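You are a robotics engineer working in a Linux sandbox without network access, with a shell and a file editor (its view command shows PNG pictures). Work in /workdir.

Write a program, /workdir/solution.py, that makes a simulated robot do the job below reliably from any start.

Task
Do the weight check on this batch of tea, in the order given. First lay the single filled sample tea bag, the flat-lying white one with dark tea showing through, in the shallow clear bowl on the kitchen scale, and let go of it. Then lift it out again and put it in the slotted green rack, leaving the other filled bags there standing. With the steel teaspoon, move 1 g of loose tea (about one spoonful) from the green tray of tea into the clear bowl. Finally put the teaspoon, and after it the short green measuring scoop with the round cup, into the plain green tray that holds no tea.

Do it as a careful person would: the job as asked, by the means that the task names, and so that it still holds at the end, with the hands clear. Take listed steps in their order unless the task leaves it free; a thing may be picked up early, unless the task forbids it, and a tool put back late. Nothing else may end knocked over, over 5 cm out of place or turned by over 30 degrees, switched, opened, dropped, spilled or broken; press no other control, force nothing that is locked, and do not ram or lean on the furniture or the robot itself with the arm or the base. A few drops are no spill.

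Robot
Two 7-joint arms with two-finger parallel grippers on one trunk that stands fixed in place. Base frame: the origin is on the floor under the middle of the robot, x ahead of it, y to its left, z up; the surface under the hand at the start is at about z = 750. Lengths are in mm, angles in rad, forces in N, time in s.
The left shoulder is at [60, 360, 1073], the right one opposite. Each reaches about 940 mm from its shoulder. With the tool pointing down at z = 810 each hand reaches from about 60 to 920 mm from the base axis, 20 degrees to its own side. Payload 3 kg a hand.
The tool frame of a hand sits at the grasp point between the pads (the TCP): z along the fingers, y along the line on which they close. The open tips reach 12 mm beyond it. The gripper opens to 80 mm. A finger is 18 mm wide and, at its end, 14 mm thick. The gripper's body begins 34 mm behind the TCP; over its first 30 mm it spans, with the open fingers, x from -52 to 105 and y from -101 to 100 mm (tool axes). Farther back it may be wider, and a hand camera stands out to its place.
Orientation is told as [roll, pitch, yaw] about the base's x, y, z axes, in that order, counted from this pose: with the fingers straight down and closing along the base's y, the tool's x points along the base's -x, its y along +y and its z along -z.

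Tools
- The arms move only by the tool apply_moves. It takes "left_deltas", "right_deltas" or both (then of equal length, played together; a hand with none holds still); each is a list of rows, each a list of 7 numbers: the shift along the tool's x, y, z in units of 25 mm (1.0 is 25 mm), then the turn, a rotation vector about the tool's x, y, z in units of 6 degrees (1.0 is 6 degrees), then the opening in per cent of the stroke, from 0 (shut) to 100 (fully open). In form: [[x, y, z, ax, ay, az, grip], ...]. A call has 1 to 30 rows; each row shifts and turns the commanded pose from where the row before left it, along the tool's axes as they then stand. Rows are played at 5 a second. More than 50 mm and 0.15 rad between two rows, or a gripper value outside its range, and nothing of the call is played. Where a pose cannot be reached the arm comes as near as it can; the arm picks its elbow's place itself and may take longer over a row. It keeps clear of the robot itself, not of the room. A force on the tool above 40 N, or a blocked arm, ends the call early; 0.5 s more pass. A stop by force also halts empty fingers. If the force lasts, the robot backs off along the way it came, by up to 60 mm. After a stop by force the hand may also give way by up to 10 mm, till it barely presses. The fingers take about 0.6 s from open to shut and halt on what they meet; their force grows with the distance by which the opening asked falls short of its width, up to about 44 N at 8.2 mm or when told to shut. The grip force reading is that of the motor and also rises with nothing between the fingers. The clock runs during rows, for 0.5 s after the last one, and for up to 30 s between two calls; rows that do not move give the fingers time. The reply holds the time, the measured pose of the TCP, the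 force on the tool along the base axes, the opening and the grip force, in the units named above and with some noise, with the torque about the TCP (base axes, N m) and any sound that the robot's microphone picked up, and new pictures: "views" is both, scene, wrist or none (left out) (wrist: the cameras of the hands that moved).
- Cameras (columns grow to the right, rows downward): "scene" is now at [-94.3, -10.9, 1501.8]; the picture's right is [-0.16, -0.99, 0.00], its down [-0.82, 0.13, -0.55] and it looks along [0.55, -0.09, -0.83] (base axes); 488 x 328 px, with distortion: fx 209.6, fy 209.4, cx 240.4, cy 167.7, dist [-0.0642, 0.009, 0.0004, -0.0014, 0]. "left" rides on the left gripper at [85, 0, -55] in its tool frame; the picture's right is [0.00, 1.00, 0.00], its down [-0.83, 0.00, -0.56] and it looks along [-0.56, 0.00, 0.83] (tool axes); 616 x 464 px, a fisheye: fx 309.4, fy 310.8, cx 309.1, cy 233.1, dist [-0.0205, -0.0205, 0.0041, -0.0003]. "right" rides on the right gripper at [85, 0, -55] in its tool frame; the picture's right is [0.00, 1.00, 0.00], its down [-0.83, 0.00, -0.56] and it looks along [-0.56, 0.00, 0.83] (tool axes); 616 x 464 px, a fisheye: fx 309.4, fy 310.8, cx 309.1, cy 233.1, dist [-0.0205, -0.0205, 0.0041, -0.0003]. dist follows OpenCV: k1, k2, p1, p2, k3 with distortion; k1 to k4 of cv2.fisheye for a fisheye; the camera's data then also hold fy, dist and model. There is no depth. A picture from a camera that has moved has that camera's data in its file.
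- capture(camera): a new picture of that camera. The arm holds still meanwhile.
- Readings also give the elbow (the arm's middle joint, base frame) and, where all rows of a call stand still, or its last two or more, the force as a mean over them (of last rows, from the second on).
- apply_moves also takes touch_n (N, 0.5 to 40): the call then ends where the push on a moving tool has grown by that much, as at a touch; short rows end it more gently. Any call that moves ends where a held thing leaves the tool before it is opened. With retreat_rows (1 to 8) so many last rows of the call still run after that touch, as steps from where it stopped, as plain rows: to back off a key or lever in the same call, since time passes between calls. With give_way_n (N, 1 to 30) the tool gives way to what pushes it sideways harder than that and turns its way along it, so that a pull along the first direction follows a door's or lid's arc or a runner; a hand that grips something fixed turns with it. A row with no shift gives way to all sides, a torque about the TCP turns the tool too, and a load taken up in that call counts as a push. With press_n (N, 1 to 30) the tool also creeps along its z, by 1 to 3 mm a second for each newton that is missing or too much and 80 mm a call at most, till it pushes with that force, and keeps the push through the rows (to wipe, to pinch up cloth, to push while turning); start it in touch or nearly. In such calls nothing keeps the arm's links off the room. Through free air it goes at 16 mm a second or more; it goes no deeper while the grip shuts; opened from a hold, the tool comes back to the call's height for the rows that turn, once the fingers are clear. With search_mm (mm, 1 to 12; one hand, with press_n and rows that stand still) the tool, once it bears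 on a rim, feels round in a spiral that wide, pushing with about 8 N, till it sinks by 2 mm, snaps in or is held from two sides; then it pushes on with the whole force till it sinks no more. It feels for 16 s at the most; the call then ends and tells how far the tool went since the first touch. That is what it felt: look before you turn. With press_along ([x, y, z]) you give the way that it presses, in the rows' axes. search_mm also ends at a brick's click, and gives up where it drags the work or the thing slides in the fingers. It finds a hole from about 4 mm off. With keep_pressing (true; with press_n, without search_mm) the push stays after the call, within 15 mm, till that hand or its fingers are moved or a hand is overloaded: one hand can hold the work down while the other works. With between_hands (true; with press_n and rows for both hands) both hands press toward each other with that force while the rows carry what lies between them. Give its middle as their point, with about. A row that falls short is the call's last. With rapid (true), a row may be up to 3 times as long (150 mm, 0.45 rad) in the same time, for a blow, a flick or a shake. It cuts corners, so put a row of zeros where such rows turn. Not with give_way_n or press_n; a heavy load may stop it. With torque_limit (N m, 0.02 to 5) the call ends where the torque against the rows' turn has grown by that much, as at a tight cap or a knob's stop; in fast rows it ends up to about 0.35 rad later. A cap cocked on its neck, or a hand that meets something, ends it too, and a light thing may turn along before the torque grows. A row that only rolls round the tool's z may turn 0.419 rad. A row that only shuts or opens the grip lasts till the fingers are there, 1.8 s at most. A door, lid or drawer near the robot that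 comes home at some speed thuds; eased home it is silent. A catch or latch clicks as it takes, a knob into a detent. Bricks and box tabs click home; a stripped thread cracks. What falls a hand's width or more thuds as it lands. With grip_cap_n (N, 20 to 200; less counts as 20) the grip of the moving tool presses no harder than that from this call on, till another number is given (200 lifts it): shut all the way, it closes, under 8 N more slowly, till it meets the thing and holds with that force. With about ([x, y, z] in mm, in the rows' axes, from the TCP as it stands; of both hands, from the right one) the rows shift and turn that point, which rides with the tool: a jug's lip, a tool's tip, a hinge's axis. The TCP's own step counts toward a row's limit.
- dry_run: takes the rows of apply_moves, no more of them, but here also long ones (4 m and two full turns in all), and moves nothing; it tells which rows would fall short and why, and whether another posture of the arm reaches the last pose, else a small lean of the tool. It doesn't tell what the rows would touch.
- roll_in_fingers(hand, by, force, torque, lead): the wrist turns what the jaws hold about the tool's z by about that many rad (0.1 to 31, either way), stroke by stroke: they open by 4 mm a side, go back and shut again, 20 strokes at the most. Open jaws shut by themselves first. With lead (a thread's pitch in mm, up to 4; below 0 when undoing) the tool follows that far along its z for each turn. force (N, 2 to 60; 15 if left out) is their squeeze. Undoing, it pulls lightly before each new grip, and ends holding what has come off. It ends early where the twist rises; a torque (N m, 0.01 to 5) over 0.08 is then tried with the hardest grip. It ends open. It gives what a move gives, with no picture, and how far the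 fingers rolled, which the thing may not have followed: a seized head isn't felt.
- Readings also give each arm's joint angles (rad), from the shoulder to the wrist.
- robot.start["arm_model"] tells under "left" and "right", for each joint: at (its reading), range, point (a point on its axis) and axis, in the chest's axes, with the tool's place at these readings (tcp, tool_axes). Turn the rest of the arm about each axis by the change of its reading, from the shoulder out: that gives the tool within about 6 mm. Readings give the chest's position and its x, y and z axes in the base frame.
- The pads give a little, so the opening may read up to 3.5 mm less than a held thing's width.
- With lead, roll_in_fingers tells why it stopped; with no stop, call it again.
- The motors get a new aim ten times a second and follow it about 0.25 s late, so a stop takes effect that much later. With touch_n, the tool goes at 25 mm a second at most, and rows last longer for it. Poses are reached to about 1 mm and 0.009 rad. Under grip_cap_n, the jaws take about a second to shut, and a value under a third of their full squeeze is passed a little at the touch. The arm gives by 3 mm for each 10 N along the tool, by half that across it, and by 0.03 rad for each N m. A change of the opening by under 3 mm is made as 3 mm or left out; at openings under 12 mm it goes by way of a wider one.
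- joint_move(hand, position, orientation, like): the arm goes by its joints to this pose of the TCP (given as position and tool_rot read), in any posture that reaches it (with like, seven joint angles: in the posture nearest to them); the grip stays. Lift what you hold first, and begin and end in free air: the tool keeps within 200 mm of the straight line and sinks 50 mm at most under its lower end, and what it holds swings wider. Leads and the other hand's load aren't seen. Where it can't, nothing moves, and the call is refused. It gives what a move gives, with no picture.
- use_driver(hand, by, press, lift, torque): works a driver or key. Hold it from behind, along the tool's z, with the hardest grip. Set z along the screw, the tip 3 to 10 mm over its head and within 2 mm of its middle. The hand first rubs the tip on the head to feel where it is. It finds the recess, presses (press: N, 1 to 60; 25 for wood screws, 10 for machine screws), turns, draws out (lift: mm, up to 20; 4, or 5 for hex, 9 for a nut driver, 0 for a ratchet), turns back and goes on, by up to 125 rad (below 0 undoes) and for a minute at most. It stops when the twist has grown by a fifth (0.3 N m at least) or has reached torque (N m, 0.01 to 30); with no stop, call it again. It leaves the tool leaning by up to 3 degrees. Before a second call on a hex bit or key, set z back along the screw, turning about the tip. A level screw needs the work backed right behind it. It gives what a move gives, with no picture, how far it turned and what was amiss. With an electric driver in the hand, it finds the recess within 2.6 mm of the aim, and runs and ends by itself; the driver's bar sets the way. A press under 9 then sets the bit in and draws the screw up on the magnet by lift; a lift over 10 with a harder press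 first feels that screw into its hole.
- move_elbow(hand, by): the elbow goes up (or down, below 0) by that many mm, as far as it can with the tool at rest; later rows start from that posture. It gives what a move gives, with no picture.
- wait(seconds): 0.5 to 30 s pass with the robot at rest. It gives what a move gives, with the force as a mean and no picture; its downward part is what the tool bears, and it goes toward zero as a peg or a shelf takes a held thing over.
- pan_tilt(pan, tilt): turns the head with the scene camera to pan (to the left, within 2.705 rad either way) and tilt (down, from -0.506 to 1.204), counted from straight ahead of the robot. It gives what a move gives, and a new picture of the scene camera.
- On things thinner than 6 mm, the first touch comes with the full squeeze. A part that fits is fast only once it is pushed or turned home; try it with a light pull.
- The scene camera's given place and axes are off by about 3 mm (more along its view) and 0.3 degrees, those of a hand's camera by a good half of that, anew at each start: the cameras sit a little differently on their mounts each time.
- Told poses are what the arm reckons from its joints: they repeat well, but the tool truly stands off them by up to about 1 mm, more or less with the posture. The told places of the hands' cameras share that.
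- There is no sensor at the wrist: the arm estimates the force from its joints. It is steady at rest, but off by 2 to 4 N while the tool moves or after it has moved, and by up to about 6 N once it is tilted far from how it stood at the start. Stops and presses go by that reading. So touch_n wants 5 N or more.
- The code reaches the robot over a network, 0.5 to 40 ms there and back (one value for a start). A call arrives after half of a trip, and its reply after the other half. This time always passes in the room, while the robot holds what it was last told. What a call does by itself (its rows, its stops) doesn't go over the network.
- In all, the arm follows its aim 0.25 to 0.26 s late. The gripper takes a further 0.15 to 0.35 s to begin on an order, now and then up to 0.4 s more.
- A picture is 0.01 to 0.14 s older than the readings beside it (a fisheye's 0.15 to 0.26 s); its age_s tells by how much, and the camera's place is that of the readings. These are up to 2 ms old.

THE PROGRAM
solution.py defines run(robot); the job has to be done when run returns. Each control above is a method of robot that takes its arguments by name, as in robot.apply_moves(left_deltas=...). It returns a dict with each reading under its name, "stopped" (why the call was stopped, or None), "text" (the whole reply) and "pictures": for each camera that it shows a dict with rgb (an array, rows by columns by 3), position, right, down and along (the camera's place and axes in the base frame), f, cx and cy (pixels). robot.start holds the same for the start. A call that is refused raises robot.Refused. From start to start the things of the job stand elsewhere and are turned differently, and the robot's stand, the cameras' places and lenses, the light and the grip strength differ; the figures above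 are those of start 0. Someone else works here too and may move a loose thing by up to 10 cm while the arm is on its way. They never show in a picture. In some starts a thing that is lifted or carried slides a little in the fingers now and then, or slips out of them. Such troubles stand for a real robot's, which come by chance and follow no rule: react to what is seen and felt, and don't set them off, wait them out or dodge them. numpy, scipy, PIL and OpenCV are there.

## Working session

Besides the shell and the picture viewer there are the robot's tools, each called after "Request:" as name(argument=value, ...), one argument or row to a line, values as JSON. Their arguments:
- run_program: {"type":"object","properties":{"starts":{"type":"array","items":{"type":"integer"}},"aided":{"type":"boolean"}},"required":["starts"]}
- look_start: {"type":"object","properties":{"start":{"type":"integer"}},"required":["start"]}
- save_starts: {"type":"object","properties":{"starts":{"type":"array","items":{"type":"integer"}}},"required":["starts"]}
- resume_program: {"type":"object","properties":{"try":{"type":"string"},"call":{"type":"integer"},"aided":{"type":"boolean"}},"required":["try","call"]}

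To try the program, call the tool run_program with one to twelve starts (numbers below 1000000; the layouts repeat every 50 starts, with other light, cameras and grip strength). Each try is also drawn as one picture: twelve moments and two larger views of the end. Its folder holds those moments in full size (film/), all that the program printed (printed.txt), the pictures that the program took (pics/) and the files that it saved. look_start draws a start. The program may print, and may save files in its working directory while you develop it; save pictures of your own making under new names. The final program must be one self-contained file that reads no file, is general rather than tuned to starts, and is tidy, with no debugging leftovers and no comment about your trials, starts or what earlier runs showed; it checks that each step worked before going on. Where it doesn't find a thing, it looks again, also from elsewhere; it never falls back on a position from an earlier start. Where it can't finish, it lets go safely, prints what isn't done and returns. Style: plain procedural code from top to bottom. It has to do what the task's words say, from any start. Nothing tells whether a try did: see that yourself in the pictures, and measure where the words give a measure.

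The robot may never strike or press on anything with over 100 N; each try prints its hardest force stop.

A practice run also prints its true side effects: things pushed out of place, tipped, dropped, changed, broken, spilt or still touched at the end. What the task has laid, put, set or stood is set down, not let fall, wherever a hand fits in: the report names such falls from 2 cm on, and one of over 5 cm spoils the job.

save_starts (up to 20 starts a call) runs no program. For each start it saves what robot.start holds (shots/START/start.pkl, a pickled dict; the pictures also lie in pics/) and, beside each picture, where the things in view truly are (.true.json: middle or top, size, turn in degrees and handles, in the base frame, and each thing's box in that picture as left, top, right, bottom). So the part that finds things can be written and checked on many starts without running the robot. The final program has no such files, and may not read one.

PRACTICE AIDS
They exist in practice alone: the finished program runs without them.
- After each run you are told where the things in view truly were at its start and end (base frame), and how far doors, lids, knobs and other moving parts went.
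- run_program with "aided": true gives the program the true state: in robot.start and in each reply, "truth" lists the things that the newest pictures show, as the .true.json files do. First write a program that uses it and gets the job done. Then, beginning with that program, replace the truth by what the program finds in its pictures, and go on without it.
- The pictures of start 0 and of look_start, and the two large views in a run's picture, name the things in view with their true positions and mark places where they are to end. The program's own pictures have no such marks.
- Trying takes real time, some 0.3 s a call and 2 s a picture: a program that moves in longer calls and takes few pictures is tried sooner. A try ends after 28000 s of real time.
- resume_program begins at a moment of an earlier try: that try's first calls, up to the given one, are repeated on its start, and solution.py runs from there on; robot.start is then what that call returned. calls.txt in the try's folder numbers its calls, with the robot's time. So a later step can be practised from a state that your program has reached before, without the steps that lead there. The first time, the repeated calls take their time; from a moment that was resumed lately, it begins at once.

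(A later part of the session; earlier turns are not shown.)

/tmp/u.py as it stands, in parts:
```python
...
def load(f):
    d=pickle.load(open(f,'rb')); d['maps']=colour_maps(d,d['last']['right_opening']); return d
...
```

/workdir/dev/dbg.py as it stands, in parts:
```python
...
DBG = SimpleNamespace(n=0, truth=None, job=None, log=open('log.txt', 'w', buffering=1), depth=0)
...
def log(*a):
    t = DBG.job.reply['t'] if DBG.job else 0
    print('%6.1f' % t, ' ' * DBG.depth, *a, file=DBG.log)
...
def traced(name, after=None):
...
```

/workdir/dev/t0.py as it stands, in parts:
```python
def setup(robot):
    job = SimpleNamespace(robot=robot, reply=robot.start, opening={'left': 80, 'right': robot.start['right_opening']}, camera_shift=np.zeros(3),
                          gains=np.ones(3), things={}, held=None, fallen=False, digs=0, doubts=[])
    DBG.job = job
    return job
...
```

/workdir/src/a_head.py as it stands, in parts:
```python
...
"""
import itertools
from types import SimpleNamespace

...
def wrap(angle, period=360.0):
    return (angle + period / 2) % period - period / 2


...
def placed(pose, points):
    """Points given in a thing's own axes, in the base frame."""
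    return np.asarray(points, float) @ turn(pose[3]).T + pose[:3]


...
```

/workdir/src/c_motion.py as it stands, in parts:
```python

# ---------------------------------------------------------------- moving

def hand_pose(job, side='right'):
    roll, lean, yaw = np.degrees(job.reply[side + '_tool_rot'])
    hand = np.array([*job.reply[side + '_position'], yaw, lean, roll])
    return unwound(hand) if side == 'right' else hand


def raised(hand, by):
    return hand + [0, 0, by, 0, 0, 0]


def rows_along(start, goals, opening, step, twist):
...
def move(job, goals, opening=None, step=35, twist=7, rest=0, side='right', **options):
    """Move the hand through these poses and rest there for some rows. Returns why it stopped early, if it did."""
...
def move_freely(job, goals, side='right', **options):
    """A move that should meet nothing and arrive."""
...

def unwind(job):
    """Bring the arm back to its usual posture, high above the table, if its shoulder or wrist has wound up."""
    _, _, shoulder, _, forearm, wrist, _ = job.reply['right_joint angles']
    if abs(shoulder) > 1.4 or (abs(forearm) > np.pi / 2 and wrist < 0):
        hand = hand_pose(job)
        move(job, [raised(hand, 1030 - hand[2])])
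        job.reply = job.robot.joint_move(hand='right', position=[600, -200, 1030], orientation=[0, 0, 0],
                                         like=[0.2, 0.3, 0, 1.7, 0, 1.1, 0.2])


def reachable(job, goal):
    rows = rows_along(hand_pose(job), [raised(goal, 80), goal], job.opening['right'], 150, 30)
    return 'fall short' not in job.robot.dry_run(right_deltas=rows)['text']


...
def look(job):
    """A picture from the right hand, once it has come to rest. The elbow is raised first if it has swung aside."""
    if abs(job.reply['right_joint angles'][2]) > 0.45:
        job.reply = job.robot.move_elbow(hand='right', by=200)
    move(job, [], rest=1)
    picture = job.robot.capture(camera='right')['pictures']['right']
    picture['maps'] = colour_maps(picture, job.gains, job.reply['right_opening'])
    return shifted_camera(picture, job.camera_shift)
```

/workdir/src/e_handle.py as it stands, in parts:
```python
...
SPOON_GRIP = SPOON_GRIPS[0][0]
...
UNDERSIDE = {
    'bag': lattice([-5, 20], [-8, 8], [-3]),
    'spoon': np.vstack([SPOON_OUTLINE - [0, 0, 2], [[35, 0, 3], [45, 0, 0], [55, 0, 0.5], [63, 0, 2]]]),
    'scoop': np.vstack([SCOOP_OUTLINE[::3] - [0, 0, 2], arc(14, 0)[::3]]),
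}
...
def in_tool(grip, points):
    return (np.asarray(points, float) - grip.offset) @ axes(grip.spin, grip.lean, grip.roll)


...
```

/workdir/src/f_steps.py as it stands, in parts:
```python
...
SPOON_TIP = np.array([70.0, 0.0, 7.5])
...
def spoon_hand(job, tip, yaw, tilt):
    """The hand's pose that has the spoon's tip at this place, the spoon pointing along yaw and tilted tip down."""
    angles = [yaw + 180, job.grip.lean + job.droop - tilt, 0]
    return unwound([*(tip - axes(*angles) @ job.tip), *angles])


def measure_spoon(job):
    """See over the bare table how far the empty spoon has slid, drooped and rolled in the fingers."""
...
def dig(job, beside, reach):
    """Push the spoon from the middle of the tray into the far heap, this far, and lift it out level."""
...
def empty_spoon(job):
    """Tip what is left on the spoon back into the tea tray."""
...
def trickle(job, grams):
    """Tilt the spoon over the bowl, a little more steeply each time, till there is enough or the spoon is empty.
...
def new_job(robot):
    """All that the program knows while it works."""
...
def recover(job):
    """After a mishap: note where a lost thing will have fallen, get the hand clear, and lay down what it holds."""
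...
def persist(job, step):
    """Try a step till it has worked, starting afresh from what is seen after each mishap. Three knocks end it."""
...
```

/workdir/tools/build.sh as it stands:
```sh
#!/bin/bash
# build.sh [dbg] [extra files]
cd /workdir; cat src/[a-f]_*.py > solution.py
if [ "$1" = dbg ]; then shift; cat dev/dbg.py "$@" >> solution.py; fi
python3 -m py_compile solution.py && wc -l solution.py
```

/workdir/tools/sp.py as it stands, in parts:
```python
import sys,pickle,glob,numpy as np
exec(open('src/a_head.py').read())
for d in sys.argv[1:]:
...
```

```bash
cd /workdir; grep -n "" runs/052_start318/log.txt | sed -n '/put_bag_in_rack/,$p' | cut -c1-230 | head -70; cat tools/jt.py; grep -n -i "force" runs/052_start254/log.txt | cut -c1-250
```

```text
28: 143.4  persist put_bag_in_rack -> True 
29: 147.0   spot pic plain tray [688.5 -14.1 750.    3.3] 130 -> ([692.3 -13.4 750.    3.3] 0.18) p21 err [1.3 0.6 0.3] tilt 0
30: 150.9   spot pic bowl [ 628.2 -365.3  750.     0. ] 130 -> ([ 628.4 -365.6  750.     0. ] 0.32) p22 err [-0.6 -1.6  0. ] tilt 0
31: 153.4   spot pic tea tray [ 697.5 -179.6  750.     1.9] 130 -> ([ 699.5 -181.5  750.     1.6] 0.31) p23 err [-2.5 -1.5 -0.4] tilt 0
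32: 157.0   spot pic spoon [ 440.6 -277.4  750.  -104.9] 130 -> ([ 443.5 -279.2  750.  -103.7] 0.34) p24 err [ 0.5 -2.2  0.3] tilt 0
33: 159.7   roll_of_spoon -> 0 tilt 0
34: 159.7   choose_grip spoon .. -> None 
35: 159.7   choose_grip spoon .. -> grip([11.  0. 14.] spin 180 lean 0 roll 0) 
36: 159.7     choose_grip spoon .. -> grip([11.  0. 14.] spin 180 lean 0 roll 0) 
37: 164.7     spot pic spoon [ 443.5 -279.2  750.  -103.7] 120 -> ([ 443.4 -277.7  750.  -104.4] 0.28) p26 err [ 0.4 -0.7 -0.4] tilt 0
38: 164.7    approach spoon .. -> grip([11.  0. 14.] spin 180 lean 0 roll 0) hand [ 440.8 -289.9  818.6   76.2   -0.2    0. ] open 19.9 f 0 elbow [ 181. -342. 1376.]
39: 169.6    move [array([ 440.8, -289.2,  756. ,   76. ,    0. ,    0. ])] -> stopped in row 8 (right hand): the force on the tool changed by as muc hand [ 440.9 -289.6  762.4   75.7    0.3   -0.1] F [0.1, 0.2, 1.5] open 19.9
40: 174.6   pick_up spoon .. -> None hand [ 468.1 -289.   823.5   75.7   -0.2    0. ] open 4.5 f 35 elbow [ 191. -344. 1372.]
41: 183.5    set_down [ 476.5 -147.7  764.5  181.6   -0.2    0. ] -> None hand [ 476.3 -147.3  808.4  181.9   -0.1    0.1] open 18.5 f 0 elbow [ 238. -330. 1345.]
42: 183.5   park_spoon -> None 
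43: 190.8   spot pic spoon [ 465.9 -147.7  750.     1.9] 130 -> ([ 465.1 -150.2  750.     0.8] 0.31) p27 err [ 1.1 -2.2 -0.2] tilt 0
44: 196.9   roll_of_spoon -> 0 tilt 0
45: 196.9   choose_grip spoon .. -> grip([-15.   0.  16.] spin 180 lean 20 roll 0) 
46: 196.9     choose_grip spoon .. -> grip([-15.   0.  16.] spin 180 lean 20 roll 0) 
47: 208.1     spot pic spoon [ 465.1 -150.2  750.     0.8] 120 -> ([ 465.3 -148.8  750.     1. ] 0.21) p29 err [ 1.3 -0.8 -0. ] tilt 0
48: 208.1    approach spoon .. -> grip([-15.   0.  16.] spin 180 lean 20 roll 0) hand [ 449.4 -150.2  820.8  180.7   19.9   -0.1] open 26.1 f 0 elbow [ 186. -251. 1354.]
49: 212.9    move [array([ 450.2, -149.7,  758. ,  180.9,   20. ,    0. ])] -> stopped in row 7 (right hand): the force on the tool changed by as muc hand [ 450.1 -149.9  764.9  180.7   20.3    0. ] F [0.1, 0.5, 1.5] open 26.1
50: 217.7   pick_up spoon .. -> None hand [ 455.9 -149.3  825.4  180.7   20.3    0.1] open 5.9 f 35 elbow [ 183. -252. 1355.]
51: 220.9   measure_spoon -> [-0.3  0.9  0.7] p30 truetilt 1 mytilt 1.2 open 5.9
52: 225.2   weigh_by_eye -> 0.0 clumps 0.0 p31
53: 234.3   dig 0 81 -> None 
54: 242.4   pour bowl (-5 -16) 1.61 24.0 -> None 
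55: 245.8   weigh_by_eye -> 0.16311482 clumps 1.9 p32
56: 253.4   pour bowl (-5 14) 1.61 35.02 -> None 
57: 256.4   weigh_by_eye -> 0.16320056 clumps 1.9 p33
58: 265.3   pour bowl (-20 0) 1.61 40.04 -> None 
59: 269.6   weigh_by_eye -> 0.3362273 clumps 4.0 p34
60: 279.2   pour bowl (-5 -16) 1.61 44.02 -> None 
61: 282.9   weigh_by_eye -> 0.3328365 clumps 4.0 p35
62: 291.3   pour bowl (-5 14) 1.61 48.03 -> None 
63: 294.3   weigh_by_eye -> 0.43574676 clumps 5.2 p36
64: 303.9   pour bowl (-20 0) 1.61 51.41 -> None 
65: 308.3   weigh_by_eye -> 0.62477684 clumps 7.4 p37
66: 318.3   pour bowl (-5 -16) 1.61 54.41 -> None 
67: 322.0   weigh_by_eye -> 0.7248687 clumps 8.6 p38
68: 331.6   pour bowl (-5 14) 1.61 57.41 -> None 
69: 334.6   weigh_by_eye -> 0.74136233 clumps 8.8 p39
70: 343.3   pour tea tray (-30 0) 1.61 68 -> None 
71: 346.1   measure_spoon -> [-13.8  33.2  -0.9] p40 truetilt 27 mytilt 31.9 open 4.8
72: 349.8     move [array([ 464.1, -146.5,  766.7,  181.6,   35.3,    0. ])] -> stopped in row 6 (right hand): the force on the tool changed by as muc hand [ 463.2 -146.6  771.   181.4   35.2   -0.2] F [-0.2, 1.3, 4.0] open 4.8
73: 352.4    set_down [ 464.1 -146.5  766.7  181.6   35.3    0. ] -> None hand [ 463.9 -146.7  815.8  181.4   35.1   -0.2] open 17.8 f 0 elbow [ 228. -333. 1352.]
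74: 352.4   park_spoon -> None 
75: 360.5   spot pic spoon [ 464.6 -148.1  750.     1.4] 130 -> ([ 466.9 -147.7  750.     1.4] 0.30) p41 err [ 1.9 -1.7  0.4] tilt 0
76: 366.8   roll_of_spoon -> -6 tilt 0
77: 366.8   choose_grip spoon .. -> grip([-15.   0.  16.] spin 180 lean 20 roll 0) 
78: 366.8     choose_grip spoon .. -> grip([-15.   0.  16.] spin 180 lean 20 roll 0) 
79: 378.1     spot pic spoon [ 466.9 -147.7  750.     1.4] 120 -> ([ 466.5 -146.6  750.     1.5] 0.21) p43 err [ 1.5 -0.6  0.5] tilt 0
80: 378.1    approach spoon .. -> grip([-15.   0.  16.] spin 180 lean 20 roll 0) hand [ 451.6 -148.1  821.2  181.4   20.     0.1] open 25.8 f 0 elbow [ 188. -254. 1354.]
81: 382.9    move [array([ 451.7, -147.5,  758. ,  181.4,   20. ,    0. ])] -> stopped in row 7 (right hand): the force on the tool changed by as muc hand [ 451.4 -147.5  764.7  181.4   20.     0.1] F [0.2, 0.0, 2.7] open 25.8
82: 387.5   pick_up spoon .. -> None hand [ 455.2 -147.9  826.1  181.7   20.    -0.2] open 6.0 f 35 elbow [ 166. -167. 1314.]
83: 390.0   measure_spoon -> [-0.5  0.9 -2.6] p44 truetilt 0 mytilt 0.6 open 5.9
84: 393.6   dig -30 71 !! Mishap('the hand did not get there')
85: 396.1   recover !! Refused('it found no way there; nothing moved')
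86: 397.8   recover !! Refused('it found no way there; nothing moved')
87: 399.4   recover !! Refused('it found no way there; nothing moved')
88: 401.0   recover !! Refused('it found no way there; nothing moved')
89: 402.6   recover !! Refused('it found no way there; nothing moved')
90: 404.3   recover !! Refused('it found no way there; nothing moved')
91: 406.0   recover !! Refused('it found no way there; nothing moved')
92: 407.7   recover !! Refused('it found no way there; nothing moved')
93: 409.3   recover !! Refused('it found no way there; nothing moved')
94: 410.9   recover !! Refused('it found no way there; nothing moved')
95: 413.3   recover !! Refused('it found no way there; nothing moved')
96: 413.3  persist dose_tea -> False 
97: 414.9   recover !! Refused('it found no way there; nothing moved')
import pickle,glob,sys,numpy as np
np.set_printoptions(precision=2,suppress=True,linewidth=200)
for d in sys.argv[1:]:
    J=[(f.split('/')[-1][1:-4],pickle.load(open(f,'rb'))) for f in sorted(glob.glob(d+'/p*.pkl'))[:70]]
    A=np.array([p['last']['right_joint angles'] for n,p in J])
    print(d,'min',A.min(0),'max',A.max(0))
    if len(sys.argv)==2:
        for (n,p),a in zip(J,A): print(n.ljust(22),a,p['hand'].round(),np.round(p['last']['right_elbow']))
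38: 178.3    move [array([ 491.5, -115. ,  758. ,  182.7,   20. ,    0. ])] -> stopped in row 7 (right hand): the force on the tool changed by as muc hand [ 491.3 -115.2  764.4  182.8   19.7    0. ] F [-0.5, 0.7, 0.2] open 26.1
68: 353.1     move [array([ 513. , -141.9,  766.6,  181.2,   34.8,    0. ])] -> stopped in row 6 (right hand): the force on the tool changed by as muc hand [ 513.4 -141.8  770.2  180.9   34.8   -0.4] F [1.4, 3.2, 0.9] open 4.9
77: 386.3    move [array([ 506.2, -140.8,  758. ,  180.9,   20. ,    0. ])] -> stopped in row 7 (right hand): the force on the tool passed its limit  hand [ 505.5 -140.7  764.9  180.9   20.    -0.2] F [1.5, 1.5, -0.9] open 25.8
113: 551.8    move [array([666.8, -16.5, 781. ,  57.1,   0. ,   0. ])] -> stopped in row 7 (right hand): the force on the tool changed by as muc hand [666.6 -16.7 781.3  56.8   0.1   0.1] F [-0.6, 0.5, 1.6] open 49.6
```

View /workdir/runs/052_start318/film.png

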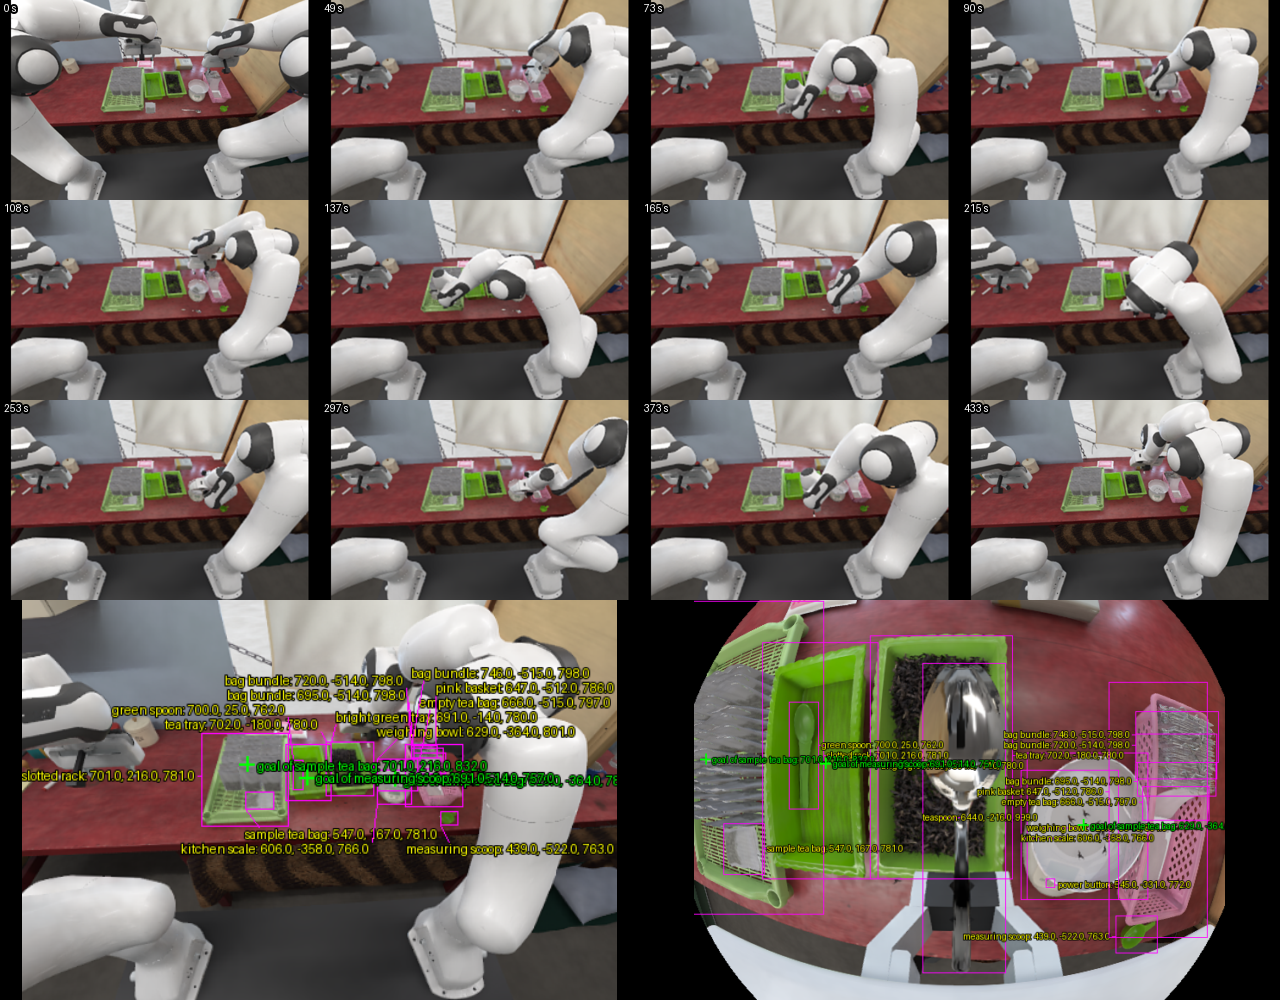

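```bash
cd /workdir; python3 tools/jt.py runs/052_start318 | tail -22; tail -45 runs/052_start318/calls.txt | head -30 | cut -c1-220; python3 - <<'E'
import pickle
s=pickle.load(open('shots/0/start.pkl','rb'))
m=s['arm_model']['right']
print(m if not isinstance(m,dict) else {k:v for k,v in m.items()})
E
```

```text
023_locate             [ 0.14  0.7   0.16  1.2  -0.03  1.49  0.28] [ 726. -180.  996.    0.   15.    0.] [ 321. -310. 1262.]
024_locate             [0.03 0.13 0.15 2.44 0.04 0.83 0.15] [ 483. -276.  876.    0.   15.    0.] [ 181. -344. 1376.]
025_roll_of_spoon      [-0.05 -0.1   0.26  2.94 -0.35  0.15  0.8 ] [ 408. -271.  861.  -14.  -10.   -0.] [ 108. -341. 1395.]
026_approach           [ 0.09  0.13  0.08  2.76 -0.03  0.26 -1.13] [ 441. -290.  819.   76.   -0.    0.] [ 181. -342. 1376.]
027_locate             [0.38 0.27 0.03 2.23 0.13 0.88 0.32] [ 510. -148.  875.    0.   15.    0.] [ 212. -296. 1355.]
028_roll_of_spoon      [ 1.44  0.3  -0.83  2.42  0.13  0.62  2.07] [ 465. -114.  861.  -89.  -10.    0.] [ 139. -222. 1358.]
029_approach           [ 1.03  0.31 -0.67  2.59 -1.29 -0.07 -1.44] [ 449. -150.  821.  181.   20.   -0.] [ 186. -251. 1354.]
030_measure_spoon      [ 0.67  0.21 -0.42  2.62 -1.56 -0.   -1.34] [ 442. -189.  831.  182.   20.    0.] [ 189. -301. 1367.]
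031_weigh_by_eye       [ 0.57  0.28 -0.5   2.38 -1.56 -0.09 -1.46] [ 564. -235.  876.  181.   29.    0.] [ 215. -308. 1356.]
032_weigh_by_eye       [ 0.83  0.28 -0.56  2.61 -0.02 -0.2  -2.83] [ 564. -236.  876.  182.   29.    0.] [ 197. -275. 1357.]
033_weigh_by_eye       [ 0.9   0.29 -0.68  2.6  -0.3  -0.19 -2.57] [ 564. -235.  876.  182.   29.    0.] [ 196. -272. 1357.]
034_weigh_by_eye       [-0.21  0.26  0.3   2.39 -1.63  0.1  -1.49] [ 564. -234.  876.  181.   29.    0.] [ 220. -369. 1358.]
035_weigh_by_eye       [-0.63  0.33  0.74  2.4  -1.68  0.22 -1.53] [ 565. -234.  876.  182.   29.    0.] [ 223. -410. 1352.]
036_weigh_by_eye       [-0.38  0.28  0.48  2.4  -1.66  0.14 -1.5 ] [ 564. -234.  876.  182.   29.    0.] [ 220. -383. 1357.]
037_weigh_by_eye       [-0.21  0.26  0.3   2.39 -1.66  0.1  -1.47] [ 565. -234.  876.  181.   29.    0.] [ 220. -369. 1358.]
038_weigh_by_eye       [-0.62  0.33  0.73  2.4  -1.69  0.21 -1.51] [ 565. -235.  876.  181.   29.   -0.] [ 223. -410. 1352.]
039_weigh_by_eye       [-0.29  0.27  0.39  2.39 -1.65  0.12 -1.5 ] [ 564. -235.  876.  182.   29.    0.] [ 220. -376. 1357.]
040_measure_spoon      [-0.16  0.21  0.41  2.61 -1.73  0.16 -1.24] [ 443. -189.  829.  182.   21.    0.] [ 203. -350. 1366.]
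041_locate             [-0.09  0.3   0.5   2.24 -0.06  0.87  0.45] [ 507. -148.  875.    0.   15.    0.] [ 226. -334. 1353.]
042_roll_of_spoon      [ 1.42  0.3  -0.81  2.42  0.13  0.62  2.06] [ 466. -111.  860.  -89.  -10.    0.] [ 141. -223. 1358.]
043_approach           [ 0.99  0.31 -0.63  2.58 -1.3  -0.05 -1.44] [ 452. -148.  821.  181.   20.    0.] [ 188. -254. 1354.]
044_measure_spoon      [ 1.23  0.38 -0.98  2.53 -1.79 -0.2  -0.99] [ 443. -189.  831.  181.   20.    0.] [ 177. -232. 1350.]
253 396.1 s apply_moves
254 397.0 s apply_moves
255 397.8 s apply_moves
256 398.7 s apply_moves
257 399.4 s apply_moves
258 400.3 s apply_moves
259 401.0 s apply_moves
260 401.9 s apply_moves
261 402.6 s apply_moves
262 403.6 s apply_moves
263 404.3 s apply_moves
264 405.2 s apply_moves
265 406.0 s apply_moves
266 406.9 s apply_moves
267 407.7 s apply_moves
268 408.6 s apply_moves
269 409.3 s apply_moves
270 410.2 s apply_moves
271 410.9 s apply_moves
272 411.8 s apply_moves
273 413.3 s apply_moves
274 414.2 s apply_moves
275 414.9 s apply_moves
276 415.9 s apply_moves
277 416.6 s apply_moves
278 417.5 s apply_moves
279 418.2 s apply_moves
280 419.1 s apply_moves
281 419.8 s apply_moves
282 420.7 s apply_moves
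{'at': [0.09687, 0.07348, 0.03107, 2.08497, -0.00262, 0.98279, 0.12985], 'range': [[-2.86234, 2.86234], [-1.72788, 1.72788], [-2.86234, 2.86234], [0.10472, 3.03687], [-2.86234, 2.86234], [-0.57596, 3.12414], [-3.64774, 2.07694]], 'point': [[60.0, -360.0, 0.0], [60.0, -360.0, 0.0], [83.1, -357.8, 315.1], [164.7, -347.2, 309.1], [527.0, -300.3, 164.9], [527.0, -300.3, 164.9], [614.3, -288.9, 57.9]], 'axis': [[0.0, 0.0, 1.0], [-0.0968, 0.9953, 0.0], [0.0731, 0.0071, 0.9973], [-0.1276, 0.9918, 0.0023], [0.8253, 0.1075, -0.5543], [-0.1291, 0.9916, 0.0], [0.0005, 0.0001, -1.0]], 'slides': [False, False, False, False, False, False, False], 'tcp': [614.4, -288.9, -42.1], 'tool_axes': [[-1.0, 0.0003, -0.0005], [0.0003, 1.0, 0.0001], [0.0005, 0.0001, -1.0]]}
```

```bash
cd /workdir; sed -n '236,254p' runs/052_start318/calls.txt; cat dev/t0.py dev/t6.py; cat > tools/wr.py <<'E'
import pickle,glob,sys,numpy as np
np.set_printoptions(precision=2,suppress=True,linewidth=200)
n=0;out=[]
for d in sys.argv[1:]:
    for f in sorted(glob.glob(d+'/p*_measure_spoon.pkl')+glob.glob(d+'/p*_weigh_by_eye.pkl')+glob.glob(d+'/p*_approach.pkl')):
        a=np.array(pickle.load(open(f,'rb'))['last']['right_joint angles']); n+=1
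        if a[5]<0 and abs(a[4])>1.45: out.append((f[5:-4],a))
print(n,len(out))
for f,a in sorted(out,key=lambda e:e[1][4])[:30]: print(f,a)
E
python3 tools/wr.py runs/04[45]_* runs/052_* runs/03[89]_*
```

```text
236 378.1 s apply_moves
237 378.1 s capture
238 379.3 s apply_moves
239 381.0 s apply_moves
240 382.9 s apply_moves
241 383.6 s apply_moves
242 384.7 s apply_moves
243 385.8 s apply_moves
244 387.5 s apply_moves
245 388.5 s apply_moves
246 389.3 s move_elbow
247 390.0 s apply_moves
248 390.0 s capture
249 392.9 s apply_moves
250 393.6 s apply_moves
251 394.5 s apply_moves
252 395.4 s apply_moves
253 396.1 s apply_moves
254 397.0 s apply_moves

def setup(robot):
    job = SimpleNamespace(robot=robot, reply=robot.start, opening={'left': 80, 'right': robot.start['right_opening']}, camera_shift=np.zeros(3),
                          gains=np.ones(3), things={}, held=None, fallen=False, digs=0, doubts=[])
    DBG.job = job
    return job
def side_views(job):
    pose = job.things['spoon']
    for side in (90, -90):
        for lean in (-10,):
            yaw = pose[3] + side
            hand = unwound(hand_with_camera_at(pose[:3] + turn(yaw) @ [-130, 0, 150], yaw, lean))
            log('side view', hand, within_reach(hand))
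            travel(job, hand, opening=80); look(job)

def run(robot):
    job = setup(robot)
    x = robot.start['right_position'][0]
    p = pickle.load(open('/workdir/runs/' + ('045_start218/p048_locate.pkl' if x < 530 else '045_start262/p045_approach.pkl'), 'rb'))
    job.things = p['things']; job.camera_shift = p['shift']; job.gains = p['gains']
    persist(job, stow_scoop)
    persist(job, withdraw)
1083 10
052_start318/p044_measure_spoon [ 1.23  0.38 -0.98  2.53 -1.79 -0.2  -0.99]
038_start115/p038_weigh_by_eye [ 0.21  0.35 -0.14  2.24 -1.63 -0.01 -1.44]
038_start107/p035_weigh_by_eye [ 0.72  0.31 -0.53  2.34 -1.6  -0.04 -1.29]
052_start318/p030_measure_spoon [ 0.67  0.21 -0.42  2.62 -1.56 -0.   -1.34]
052_start318/p031_weigh_by_eye [ 0.57  0.28 -0.5   2.38 -1.56 -0.09 -1.46]
052_start268/p031_weigh_by_eye [ 0.22  0.25 -0.13  2.4  -1.56 -0.   -1.51]
038_start107/p036_weigh_by_eye [ 0.73  0.32 -0.54  2.35 -1.56 -0.04 -1.33]
045_start257/p032_weigh_by_eye [ 0.66  0.29 -0.46  2.36 -1.52 -0.01 -1.38]
045_start218/p030_measure_spoon [ 0.97  0.26 -0.71  2.61 -1.5  -0.08 -1.34]
045_start257/p031_weigh_by_eye [ 0.76  0.31 -0.56  2.37 -1.45 -0.04 -1.44]
```

```bash
cd /workdir; cat > dev/t7.py <<'E'

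def J(job): return np.round(job.reply['right_joint angles'], 2).tolist(), hand_pose(job).round(1).tolist()
def run(robot):
    job = setup(robot); job.opening['right'] = 0
    p = pickle.load(open('/workdir/runs/052_start318/p044_measure_spoon.pkl', 'rb'))
    job.things = p['things']; job.camera_shift = p['shift']; job.gains = p['gains']
    job.held, job.grip, job.tip, job.droop = 'spoon', SPOON_GRIP, in_tool(SPOON_GRIP, SPOON_TIP), 0
    job.middle, job.load = in_tool(job.grip, [0, 0, 0]), in_tool(job.grip, UNDERSIDE['spoon'])
    print('start', J(job))
    tray = job.things['tea tray']
    at = lambda along, height, tilt: spoon_hand(job, placed(tray, [along, -30, height]), tray[3], tilt)
    rows = rows_along(hand_pose(job), [raised(hand_pose(job), 60), at(33, 100, 0), at(33, 57, 20)], 0, 35, 7)
    print(robot.dry_run(right_deltas=rows)['text'])
    job.reply = robot.move_elbow(hand='right', by=200); print(job.reply['text'][:200]); print(J(job))
    job.reply = robot.move_elbow(hand='right', by=200); print(job.reply['text'][:200]); print(J(job))
    move(job, [raised(hand_pose(job), 60)]); print(J(job))
    try:
        job.reply = robot.joint_move(hand='right', position=job.reply['right_position'], orientation=job.reply['right_tool_rot'], like=[0.3, 0.3, 0, 2.4, -1.0, 0.2, -1.9])
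        print(job.reply['text'][:200]); print(J(job))
    except robot.Refused as e: print('refused', e)
    rows = rows_along(hand_pose(job), [at(33, 100, 0), at(33, 57, 20)], 0, 35, 7)
    print(robot.dry_run(right_deltas=rows)['text'])
    print(measure_spoon(job), J(job))
    dig(job, -30, 71); print(J(job))
E
tools/build.sh dbg dev/t0.py dev/t7.py
```

```text
1312 solution.py
```

Request:
resume_program(
  try="052_start318",
  call=245,
  aided=true,
)

```text
start 318: the program crashed; ended at 398 s after 12 calls; force stops 0; side effects: teaspoon is still touched; picture: runs/053_start318/film.png
truly, at the start (base frame, mm): sample tea bag middle [490.0, 17.0, 757.0], turned -90.0 degrees; weighing bowl middle [629.0, -364.0, 801.0], turned -90.0 degrees; slotted rack middle [701.0, 215.0, 781.0], turned -90.0 degrees; teaspoon middle [443.0, -277.0, 757.0], turned -104.0 degrees; tea tray middle [702.0, -180.0, 780.0], turned -88.0 degrees; bright green tray middle [691.0, -14.0, 780.0], turned -87.0 degrees; measuring scoop middle [439.0, -522.0, 763.0], turned -66.0 degrees; tare button middle [539.0, -351.0, 772.0], slid to -0.0 (shut 0.0, open 2.0); power button middle [545.0, -331.0, 772.0], slid to -0.0 (shut 0.0, open 2.0); kitchen scale middle [606.0, -358.0, 766.0], turned -105.0 degrees; empty tea bag middle [666.0, -515.0, 797.0]; empty tea bag middle [576.0, -502.0, 756.0]; empty tea bag middle [577.0, -506.0, 758.0]; empty tea bag middle [567.0, -508.0, 754.0]; pink basket middle [647.0, -512.0, 786.0], turned -91.0 degrees; empty tea bag middle [576.0, -513.0, 755.0]
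truly, at the end (base frame, mm): sample tea bag middle [547.0, 167.0, 781.0]; weighing bowl middle [629.0, -364.0, 801.0], turned -90.0 degrees; slotted rack middle [701.0, 216.0, 781.0], turned -90.0 degrees; teaspoon middle [661.0, -211.0, 848.0], turned 1.0 degrees; tea tray middle [702.0, -180.0, 780.0], turned -88.0 degrees; bright green tray middle [691.0, -14.0, 780.0], turned -87.0 degrees; measuring scoop middle [439.0, -522.0, 763.0], turned -66.0 degrees; kitchen scale middle [606.0, -358.0, 766.0], turned -105.0 degrees; power button middle [545.0, -331.0, 772.0], slid to -0.0 (shut 0.0, open 2.0); tare button middle [539.0, -351.0, 772.0], slid to -0.0 (shut 0.0, open 2.0); green spoon middle [700.0, 25.0, 762.0], turned 0.0 degrees; empty tea bag middle [666.0, -515.0, 797.0]; pink basket middle [647.0, -512.0, 786.0], turned -91.0 degrees; bag bundle middle [695.0, -514.0, 798.0], turned -91.0 degrees; empty tea bag middle [576.0, -502.0, 756.0]; bag bundle middle [720.0, -514.0, 798.0], turned -92.0 degrees
truly, parts that move: tare button slides from 0 (shut) to 2 (open) mm: -0 at the start, -0 to -0 on the way, -0 at the end; power button slides from 0 (shut) to 2 (open) mm: -0 at the start, -0 to -0 on the way, -0 at the end
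start ([1.24, 0.37, -0.98, 2.53, -1.79, -0.2, -0.99], [441.8, -187.5, 831.0, 181.4, 20.2, 0.0])
right hand would fall short: row 10, 11, 12 (row 10: joint 5, 6 at its end (1 is at the shoulder); short by 5.0 mm and 0.122 rad; another posture of the arm reaches the last pose)
t: 389.3
left_position: [399.0, 480.1, 1079.4]
left_tool_rot: [0.0, 0.0, 0.0]
left_force: [-0.6, -0.9, 0.4]
left_ft_torque: [0.08, 0.01, 0.06]
left_opening: 80.0
left_finger_force: 0.0
left_joint angl
([1.23, 0.38, -0.98, 2.53, -1.79, -0.2, -0.99], [442.7, -188.7, 830.7, 181.4, 20.2, 0.1])
t: 390.1
left_position: [399.0, 480.1, 1079.4]
left_tool_rot: [0.0, 0.0, 0.0]
left_force: [-0.5, -0.9, 0.3]
left_ft_torque: [0.08, 0.02, 0.06]
left_opening: 80.0
left_finger_force: 0.0
left_joint angl
([1.23, 0.38, -0.98, 2.53, -1.79, -0.2, -0.99], [442.7, -188.7, 830.7, 181.4, 20.2, 0.1])
([1.65, 0.52, -1.42, 2.44, -2.1, -0.47, -0.59], [442.8, -188.2, 890.8, 181.3, 20.1, 0.0])
refused it found no way there; nothing moved
right hand would fall short: row 7, 8, 9 (row 7: joint 5, 6 at its end (1 is at the shoulder); short by 5.0 mm and 0.105 rad; another posture of the arm reaches the last pose)
[-0.4  0.7 -2. ] ([1.18, 0.36, -0.92, 2.51, -1.89, -0.19, -0.9], [443.1, -189.4, 830.6, 181.9, 20.1, -0.1])
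Traceback (most recent call last):
  File "solution.py", line 1312, in run
    dig(job, -30, 71); print(J(job))
    ~~~^^^^^^^^^^^^^^
  File "solution.py", line 1248, in w
    try: r = fn(job, *a, **k)
             ~~^^^^^^^^^^^^^^
  File "solution.py", line 1022, in dig
    move_freely(job, [at(33, 57, 20)])
    ~~~~~~~~~~~^^^^^^^^^^^^^^^^^^^^^^^
  File "solution.py", line 374, in move_freely
    raise Mishap('the hand did not get there')
<run_path>.Mishap: the hand did not get there
```

```bash
cd /workdir; cat > tools/fk.py <<'E'
import pickle,numpy as np
from scipy.spatial.transform import Rotation as R
np.set_printoptions(precision=2,suppress=True,linewidth=200)
M=pickle.load(open('/workdir/shots/0/start.pkl','rb'))['arm_model']['right']
P=np.array(M['point']);A=np.array(M['axis']);AT=np.array(M['at']);RG=np.array(M['range'])
def fk(q):
    Rm=np.eye(3);t=np.zeros(3)
    for p,a,d in zip(P,A,np.array(q)-AT):
        r=R.from_rotvec(a/np.linalg.norm(a)*d).as_matrix()
        t=t+Rm@(p-r@p);Rm=Rm@r
    return Rm@M['tcp']+t+[0,0,1073],Rm@np.array(M['tool_axes']).T
def ik(pos,rot,q0,fix=None):
    from scipy.optimize import least_squares
    def f(q):
        p,r=fk(q); return np.r_[(p-pos)/100,R.from_matrix(r@rot.T).as_rotvec(),0.01*(q-q0)]
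    s=least_squares(f,np.clip(q0,RG[:,0]+1e-3,RG[:,1]-1e-3),bounds=(RG[:,0],RG[:,1]));return s.x,np.abs(s.fun[:6]).max()
def path(a,b):
    pa,ra=fk(a)
    for s in np.linspace(0,1,7):
        p,r=fk(np.array(a)*(1-s)+np.array(b)*s);print(round(s,2),p.round(),np.degrees(R.from_matrix(r@ra.T).as_rotvec()).round())
if __name__=='__main__':
    a=np.array([1.65, 0.52, -1.42, 2.44, -2.1, -0.47, -0.59]);p,r=fk(a);print(p,r)
    b,e=ik(p,r,np.array([0.3, 0.3, 0, 2.4, -1.0, 0.2, -1.9]));print(b,e);path(a,b)
    a=np.array([1.23, 0.38, -0.98, 2.53, -1.79, -0.2, -0.99]);p,r=fk(a)
    for like in ([0.3, 0.3, 0, 2.4, -1.0, 0.2, -1.9],[-0.3,0.3,0.5,2.6,-1.7,0.2,-1.3]):
        b,e=ik(p,r,np.array(like));print(b,e);path(a,b)
E
python3 tools/fk.py
```

```text
[ 441.14 -191.98  889.83] [[ 0.94  0.02  0.34]
 [ 0.02 -1.    0.  ]
 [ 0.34  0.   -0.94]]
[ 0.32 -0.06 -0.02  2.79 -0.91  0.12 -1.97] 0.00010295094325871138
0.0 [ 441. -192.  890.] [ 0.  0. -0.]
0.17 [ 437. -179.  857.] [4. 1. 0.]
0.33 [ 436. -167.  844.] [ 7.  1. -0.]
0.5 [ 438. -160.  847.] [ 8.  1. -1.]
0.67 [ 442. -161.  859.] [ 7. -0. -1.]
0.83 [ 444. -172.  875.] [ 4. -1. -1.]
1.0 [ 441. -192.  890.] [-0. -0. -0.]
[ 0.27  0.19 -0.02  2.61 -1.63  0.08 -1.3 ] 0.0005826954239424052
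0.0 [ 446. -193.  831.] [ 0.  0. -0.]
0.17 [ 441. -193.  820.] [ 0.  1. -0.]
0.33 [ 438. -193.  814.] [ 1.  2. -0.]
0.5 [ 437. -191.  813.] [ 1.  2. -0.]
0.67 [ 439. -190.  816.] [ 1.  2. -0.]
0.83 [ 442. -191.  822.] [ 1.  1. -0.]
1.0 [ 446. -193.  831.] [-0.  0. -0.]
[-0.29  0.22  0.53  2.61 -1.66  0.18 -1.32] 2.299133535990297e-05
0.0 [ 446. -193.  831.] [ 0.  0. -0.]
0.17 [ 436. -196.  809.] [ 0.  3. -0.]
0.33 [ 429. -195.  799.] [ 1.  4. -1.]
0.5 [ 427. -192.  797.] [ 1.  4. -1.]
0.67 [ 430. -189.  804.] [ 1.  4. -0.]
0.83 [ 437. -189.  815.] [ 1.  2. -0.]
1.0 [ 446. -193.  831.] [ 0. -0.  0.]
```

```bash
cd /workdir; cat tools/sub.py; python3 - <<'E'
import sys; sys.path.insert(0,'tools')
s=open('src/c_motion.py').read()
a=s.index('def unwind(job):'); b=s.index('def reachable(')
s=s[:a]+'''def wound_up(job):
    """Whether the shoulder has swung far round or the wrist has flipped over: the arm then soon meets its stops."""
    _, _, shoulder, _, forearm, wrist, _ = job.reply['right_joint angles']
    return abs(shoulder) > 1.4 or (abs(forearm) > np.pi / 2 and wrist < -0.06)


def unwind(job):
    """Bring a wound-up arm back to its usual posture, right above where it is or else over the table's middle."""
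    x, y, _, *angles = hand_pose(job).tolist()
    for height, goal in ((900, [x, y, 1000, *angles]), (1040, [600, -200, 960, 0, 0, 0])):
        if wound_up(job):
            move(job, [[x, y, height, *angles]])
            with contextlib.suppress(job.robot.Refused):
                job.reply = job.robot.joint_move(hand='right', position=goal[:3], like=USUAL_POSTURE,
                                                 orientation=np.radians(wrap(np.array(goal[:2:-1]))).tolist())


'''+s[b:]
s=s.replace('''    """A picture from the right hand, once it has come to rest. The elbow is raised first if it has swung aside."""
    if abs(job.reply['right_joint angles'][2]) > 0.45:
        job.reply = job.robot.move_elbow(hand='right', by=200)
    move(job, [], rest=1)
''','''    """A picture from the right hand, once it has come to rest."""
    ease_arm(job)
    move(job, [], rest=1)
''')
s=s.replace('''def reachable(''','''def ease_arm(job):
    """Raise the elbow if it has swung aside, and unwind the arm if that isn't enough. The hand ends where it was."""
    hand = hand_pose(job)
    if abs(job.reply['right_joint angles'][2]) > 0.45:
        job.reply = job.robot.move_elbow(hand='right', by=200)
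    if wound_up(job):
        unwind(job)
        move_freely(job, [raised(hand, hand_pose(job)[2] - hand[2]), hand])


def reachable(''',1)
s=s.replace('''# ---------------------------------------------------------------- moving

''','''# ---------------------------------------------------------------- moving

USUAL_POSTURE = [0.2, 0.3, 0.0, 2.0, 0.0, 1.1, -0.8]


''')
open('src/c_motion.py','w').write(s)
s=open('src/a_head.py').read()
s=s.replace('import itertools\n','import contextlib\nimport itertools\n');open('src/a_head.py','w').write(s)
s=open('dev/dbg.py').read()
s=s.replace('''    if abs(job.reply['right_joint angles'][2]) > 0.45:
        job.reply = job.robot.move_elbow(hand='right', by=200)
''','''    ease_arm(job)
''')
s+='''traced('unwind', lambda j, r: 'joints %s hand %s' % (np.round(j.reply['right_joint angles'], 2).tolist(), hand_pose(j)))
'''
open('dev/dbg.py','w').write(s)
E
cat > dev/t7.py <<'E'

def run(robot):
    job = new_job(SimpleNamespace(start={**robot.start, 'pictures': {'right': {'rgb': np.zeros((9, 9, 3))}}})); job.robot = robot; DBG.job = job
    job.opening['right'] = 0
    p = pickle.load(open('/workdir/runs/052_start318/p044_measure_spoon.pkl', 'rb'))
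    job.things = p['things']; job.camera_shift = p['shift']; job.gains = p['gains']
    job.held, job.grip, job.tip, job.droop = 'spoon', SPOON_GRIP, in_tool(SPOON_GRIP, SPOON_TIP), 0
    job.middle, job.load = in_tool(job.grip, [0, 0, 0]), in_tool(job.grip, UNDERSIDE['spoon'])
    job.source, job.origin, job.digs = np.array([451.4, -147.5, 766, 181.4, 20, 0]), np.array([466.5, -146.6, 750, 1.5]), 1
    if robot.start['right_position'][0] < 500:
        measure_spoon(job); dig(job, -30, 71); log(trickle(job, 0.74)); empty_spoon(job)
    else:
        job.laden = True
        recover(job)
        persist(job, dose_tea)
    persist(job, stow_spoon)
E
tools/build.sh dbg dev/t7.py; awk 'length>120' src/*.py
```

```text
def sub(f,*pairs):
    s=open(f).read()
    for a,b in pairs:
        assert s.count(a)>=1,(f,a)
        s=s.replace(a,b)
    open(f,'w').write(s)
def cut(f,a,b,new):
    s=open(f).read(); i=s.index(a); j=s.index(b,i); open(f,'w').write(s[:i]+new+s[j:])
1310 solution.py
```

Request:
resume_program(
  try="052_start318",
  call=245,
  aided=true,
)

```text
start 318: the program crashed; ended at 399 s after 11 calls; force stops 0; side effects: teaspoon is still touched; picture: runs/054_start318/film.png
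truly, at the start (base frame, mm): sample tea bag middle [490.0, 17.0, 757.0], turned -90.0 degrees; weighing bowl middle [629.0, -364.0, 801.0], turned -90.0 degrees; slotted rack middle [701.0, 215.0, 781.0], turned -90.0 degrees; teaspoon middle [443.0, -277.0, 757.0], turned -104.0 degrees; tea tray middle [702.0, -180.0, 780.0], turned -88.0 degrees; bright green tray middle [691.0, -14.0, 780.0], turned -87.0 degrees; measuring scoop middle [439.0, -522.0, 763.0], turned -66.0 degrees; tare button middle [539.0, -351.0, 772.0], slid to -0.0 (shut 0.0, open 2.0); power button middle [545.0, -331.0, 772.0], slid to -0.0 (shut 0.0, open 2.0); kitchen scale middle [606.0, -358.0, 766.0], turned -105.0 degrees; empty tea bag middle [666.0, -515.0, 797.0]; empty tea bag middle [576.0, -502.0, 756.0]; empty tea bag middle [577.0, -506.0, 758.0]; empty tea bag middle [567.0, -508.0, 754.0]; pink basket middle [647.0, -512.0, 786.0], turned -91.0 degrees; empty tea bag middle [576.0, -513.0, 755.0]
truly, at the end (base frame, mm): sample tea bag middle [547.0, 167.0, 781.0]; weighing bowl middle [629.0, -364.0, 801.0], turned -90.0 degrees; slotted rack middle [701.0, 216.0, 781.0], turned -90.0 degrees; teaspoon middle [663.0, -211.0, 848.0], turned 1.0 degrees; tea tray middle [702.0, -180.0, 780.0], turned -88.0 degrees; bright green tray middle [691.0, -14.0, 780.0], turned -87.0 degrees; measuring scoop middle [439.0, -522.0, 763.0], turned -66.0 degrees; kitchen scale middle [606.0, -358.0, 766.0], turned -105.0 degrees; power button middle [545.0, -331.0, 772.0], slid to -0.0 (shut 0.0, open 2.0); tare button middle [539.0, -351.0, 772.0], slid to -0.0 (shut 0.0, open 2.0); green spoon middle [700.0, 25.0, 762.0], turned 0.0 degrees; empty tea bag middle [666.0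, -515.0, 797.0]; pink basket middle [647.0, -512.0, 786.0], turned -91.0 degrees; bag bundle middle [695.0, -514.0, 798.0], turned -91.0 degrees; empty tea bag middle [576.0, -502.0, 756.0]; bag bundle middle [720.0, -514.0, 798.0], turned -92.0 degrees
truly, parts that move: tare button slides from 0 (shut) to 2 (open) mm: -0 at the start, -0 to -0 on the way, -0 at the end; power button slides from 0 (shut) to 2 (open) mm: -0 at the start, -0 to -0 on the way, -0 at the end
Traceback (most recent call last):
  File "solution.py", line 1305, in run
    measure_spoon(job); dig(job, -30, 71); log(trickle(job, 0.74)); empty_spoon(job)
                        ~~~^^^^^^^^^^^^^^
  File "solution.py", line 1267, in w
    try: r = fn(job, *a, **k)
             ~~^^^^^^^^^^^^^^
  File "solution.py", line 1042, in dig
    move_freely(job, [at(33, 57, 20)])
    ~~~~~~~~~~~^^^^^^^^^^^^^^^^^^^^^^^
  File "solution.py", line 378, in move_freely
    raise Mishap('the hand did not get there')
<run_path>.Mishap: the hand did not get there
```

Request:
resume_program(
  try="052_start318",
  call=250,
  aided=true,
)

```text
start 318: the program crashed; ended at 397 s after 20 calls; force stops 0; side effects: teaspoon is still touched; picture: runs/055_start318/film.png
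truly, at the start (base frame, mm): sample tea bag middle [490.0, 17.0, 757.0], turned -90.0 degrees; weighing bowl middle [629.0, -364.0, 801.0], turned -90.0 degrees; slotted rack middle [701.0, 215.0, 781.0], turned -90.0 degrees; teaspoon middle [443.0, -277.0, 757.0], turned -104.0 degrees; tea tray middle [702.0, -180.0, 780.0], turned -88.0 degrees; bright green tray middle [691.0, -14.0, 780.0], turned -87.0 degrees; measuring scoop middle [439.0, -522.0, 763.0], turned -66.0 degrees; tare button middle [539.0, -351.0, 772.0], slid to -0.0 (shut 0.0, open 2.0); power button middle [545.0, -331.0, 772.0], slid to -0.0 (shut 0.0, open 2.0); kitchen scale middle [606.0, -358.0, 766.0], turned -105.0 degrees; empty tea bag middle [666.0, -515.0, 797.0]; empty tea bag middle [576.0, -502.0, 756.0]; empty tea bag middle [577.0, -506.0, 758.0]; empty tea bag middle [567.0, -508.0, 754.0]; pink basket middle [647.0, -512.0, 786.0], turned -91.0 degrees; empty tea bag middle [576.0, -513.0, 755.0]
truly, at the end (base frame, mm): sample tea bag middle [547.0, 167.0, 781.0]; weighing bowl middle [629.0, -364.0, 801.0], turned -90.0 degrees; slotted rack middle [701.0, 216.0, 781.0], turned -90.0 degrees; teaspoon middle [659.0, -213.0, 879.0], turned 2.0 degrees; tea tray middle [702.0, -180.0, 780.0], turned -88.0 degrees; bright green tray middle [691.0, -14.0, 780.0], turned -87.0 degrees; measuring scoop middle [439.0, -522.0, 763.0], turned -66.0 degrees; power button middle [545.0, -331.0, 772.0], slid to -0.0 (shut 0.0, open 2.0); kitchen scale middle [606.0, -358.0, 766.0], turned -105.0 degrees; tare button middle [539.0, -351.0, 772.0], slid to -0.0 (shut 0.0, open 2.0); green spoon middle [700.0, 25.0, 762.0], turned 0.0 degrees; empty tea bag middle [666.0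, -515.0, 797.0]; bag bundle middle [695.0, -514.0, 798.0], turned -91.0 degrees; pink basket middle [647.0, -512.0, 786.0], turned -91.0 degrees; bag bundle middle [720.0, -514.0, 798.0], turned -92.0 degrees; empty tea bag middle [576.0, -502.0, 756.0]
truly, parts that move: tare button slides from 0 (shut) to 2 (open) mm: -0 at the start, -0 to -0 on the way, -0 at the end; power button slides from 0 (shut) to 2 (open) mm: -0 at the start, -0 to -0 on the way, -0 at the end
Traceback (most recent call last):
  File "solution.py", line 1308, in run
    recover(job)
    ~~~~~~~^^^^^
  File "solution.py", line 1267, in w
    try: r = fn(job, *a, **k)
             ~~^^^^^^^^^^^^^^
  File "solution.py", line 1178, in recover
    empty_spoon(job)
    ~~~~~~~~~~~^^^^^
  File "solution.py", line 1067, in empty_spoon
    raise Mishap('the spoon cannot be tipped over the tea tray')
<run_path>.Mishap: the spoon cannot be tipped over the tea tray
```

```bash
cd /workdir; cat > dev/t8.py <<'E'

def J(job): return np.round(job.reply['right_joint angles'], 2).tolist(), hand_pose(job).round(1).tolist()
def run(robot):
    job = setup(robot); job.opening['right'] = 0
    print('start', J(job))
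    h = hand_pose(job)
    for up in (0, 40, 100, 170):
        for yaw in (181, 150, 90, 0):
            for like in ([0.27, 0.19, 0, 2.6, -1.6, 0.1, -1.3], USUAL_POSTURE, None):
                try:
                    kw = {'like': like} if like else {}
                    job.reply = robot.joint_move(hand='right', position=[h[0], h[1], h[2] + up], orientation=np.radians([0, 20, wrap(yaw)]).tolist(), **kw)
                    print('ok', up, yaw, like, J(job), job.reply['t']); print(job.reply['text'][-300:])
                    if not wound_up(job): return
                    h = hand_pose(job) - [0, 0, up, 0, 0, 0]
                except robot.Refused as e: print('refused', up, yaw, like, e)
E
tools/build.sh dbg dev/t0.py dev/t8.py
```

```text
1324 solution.py
```

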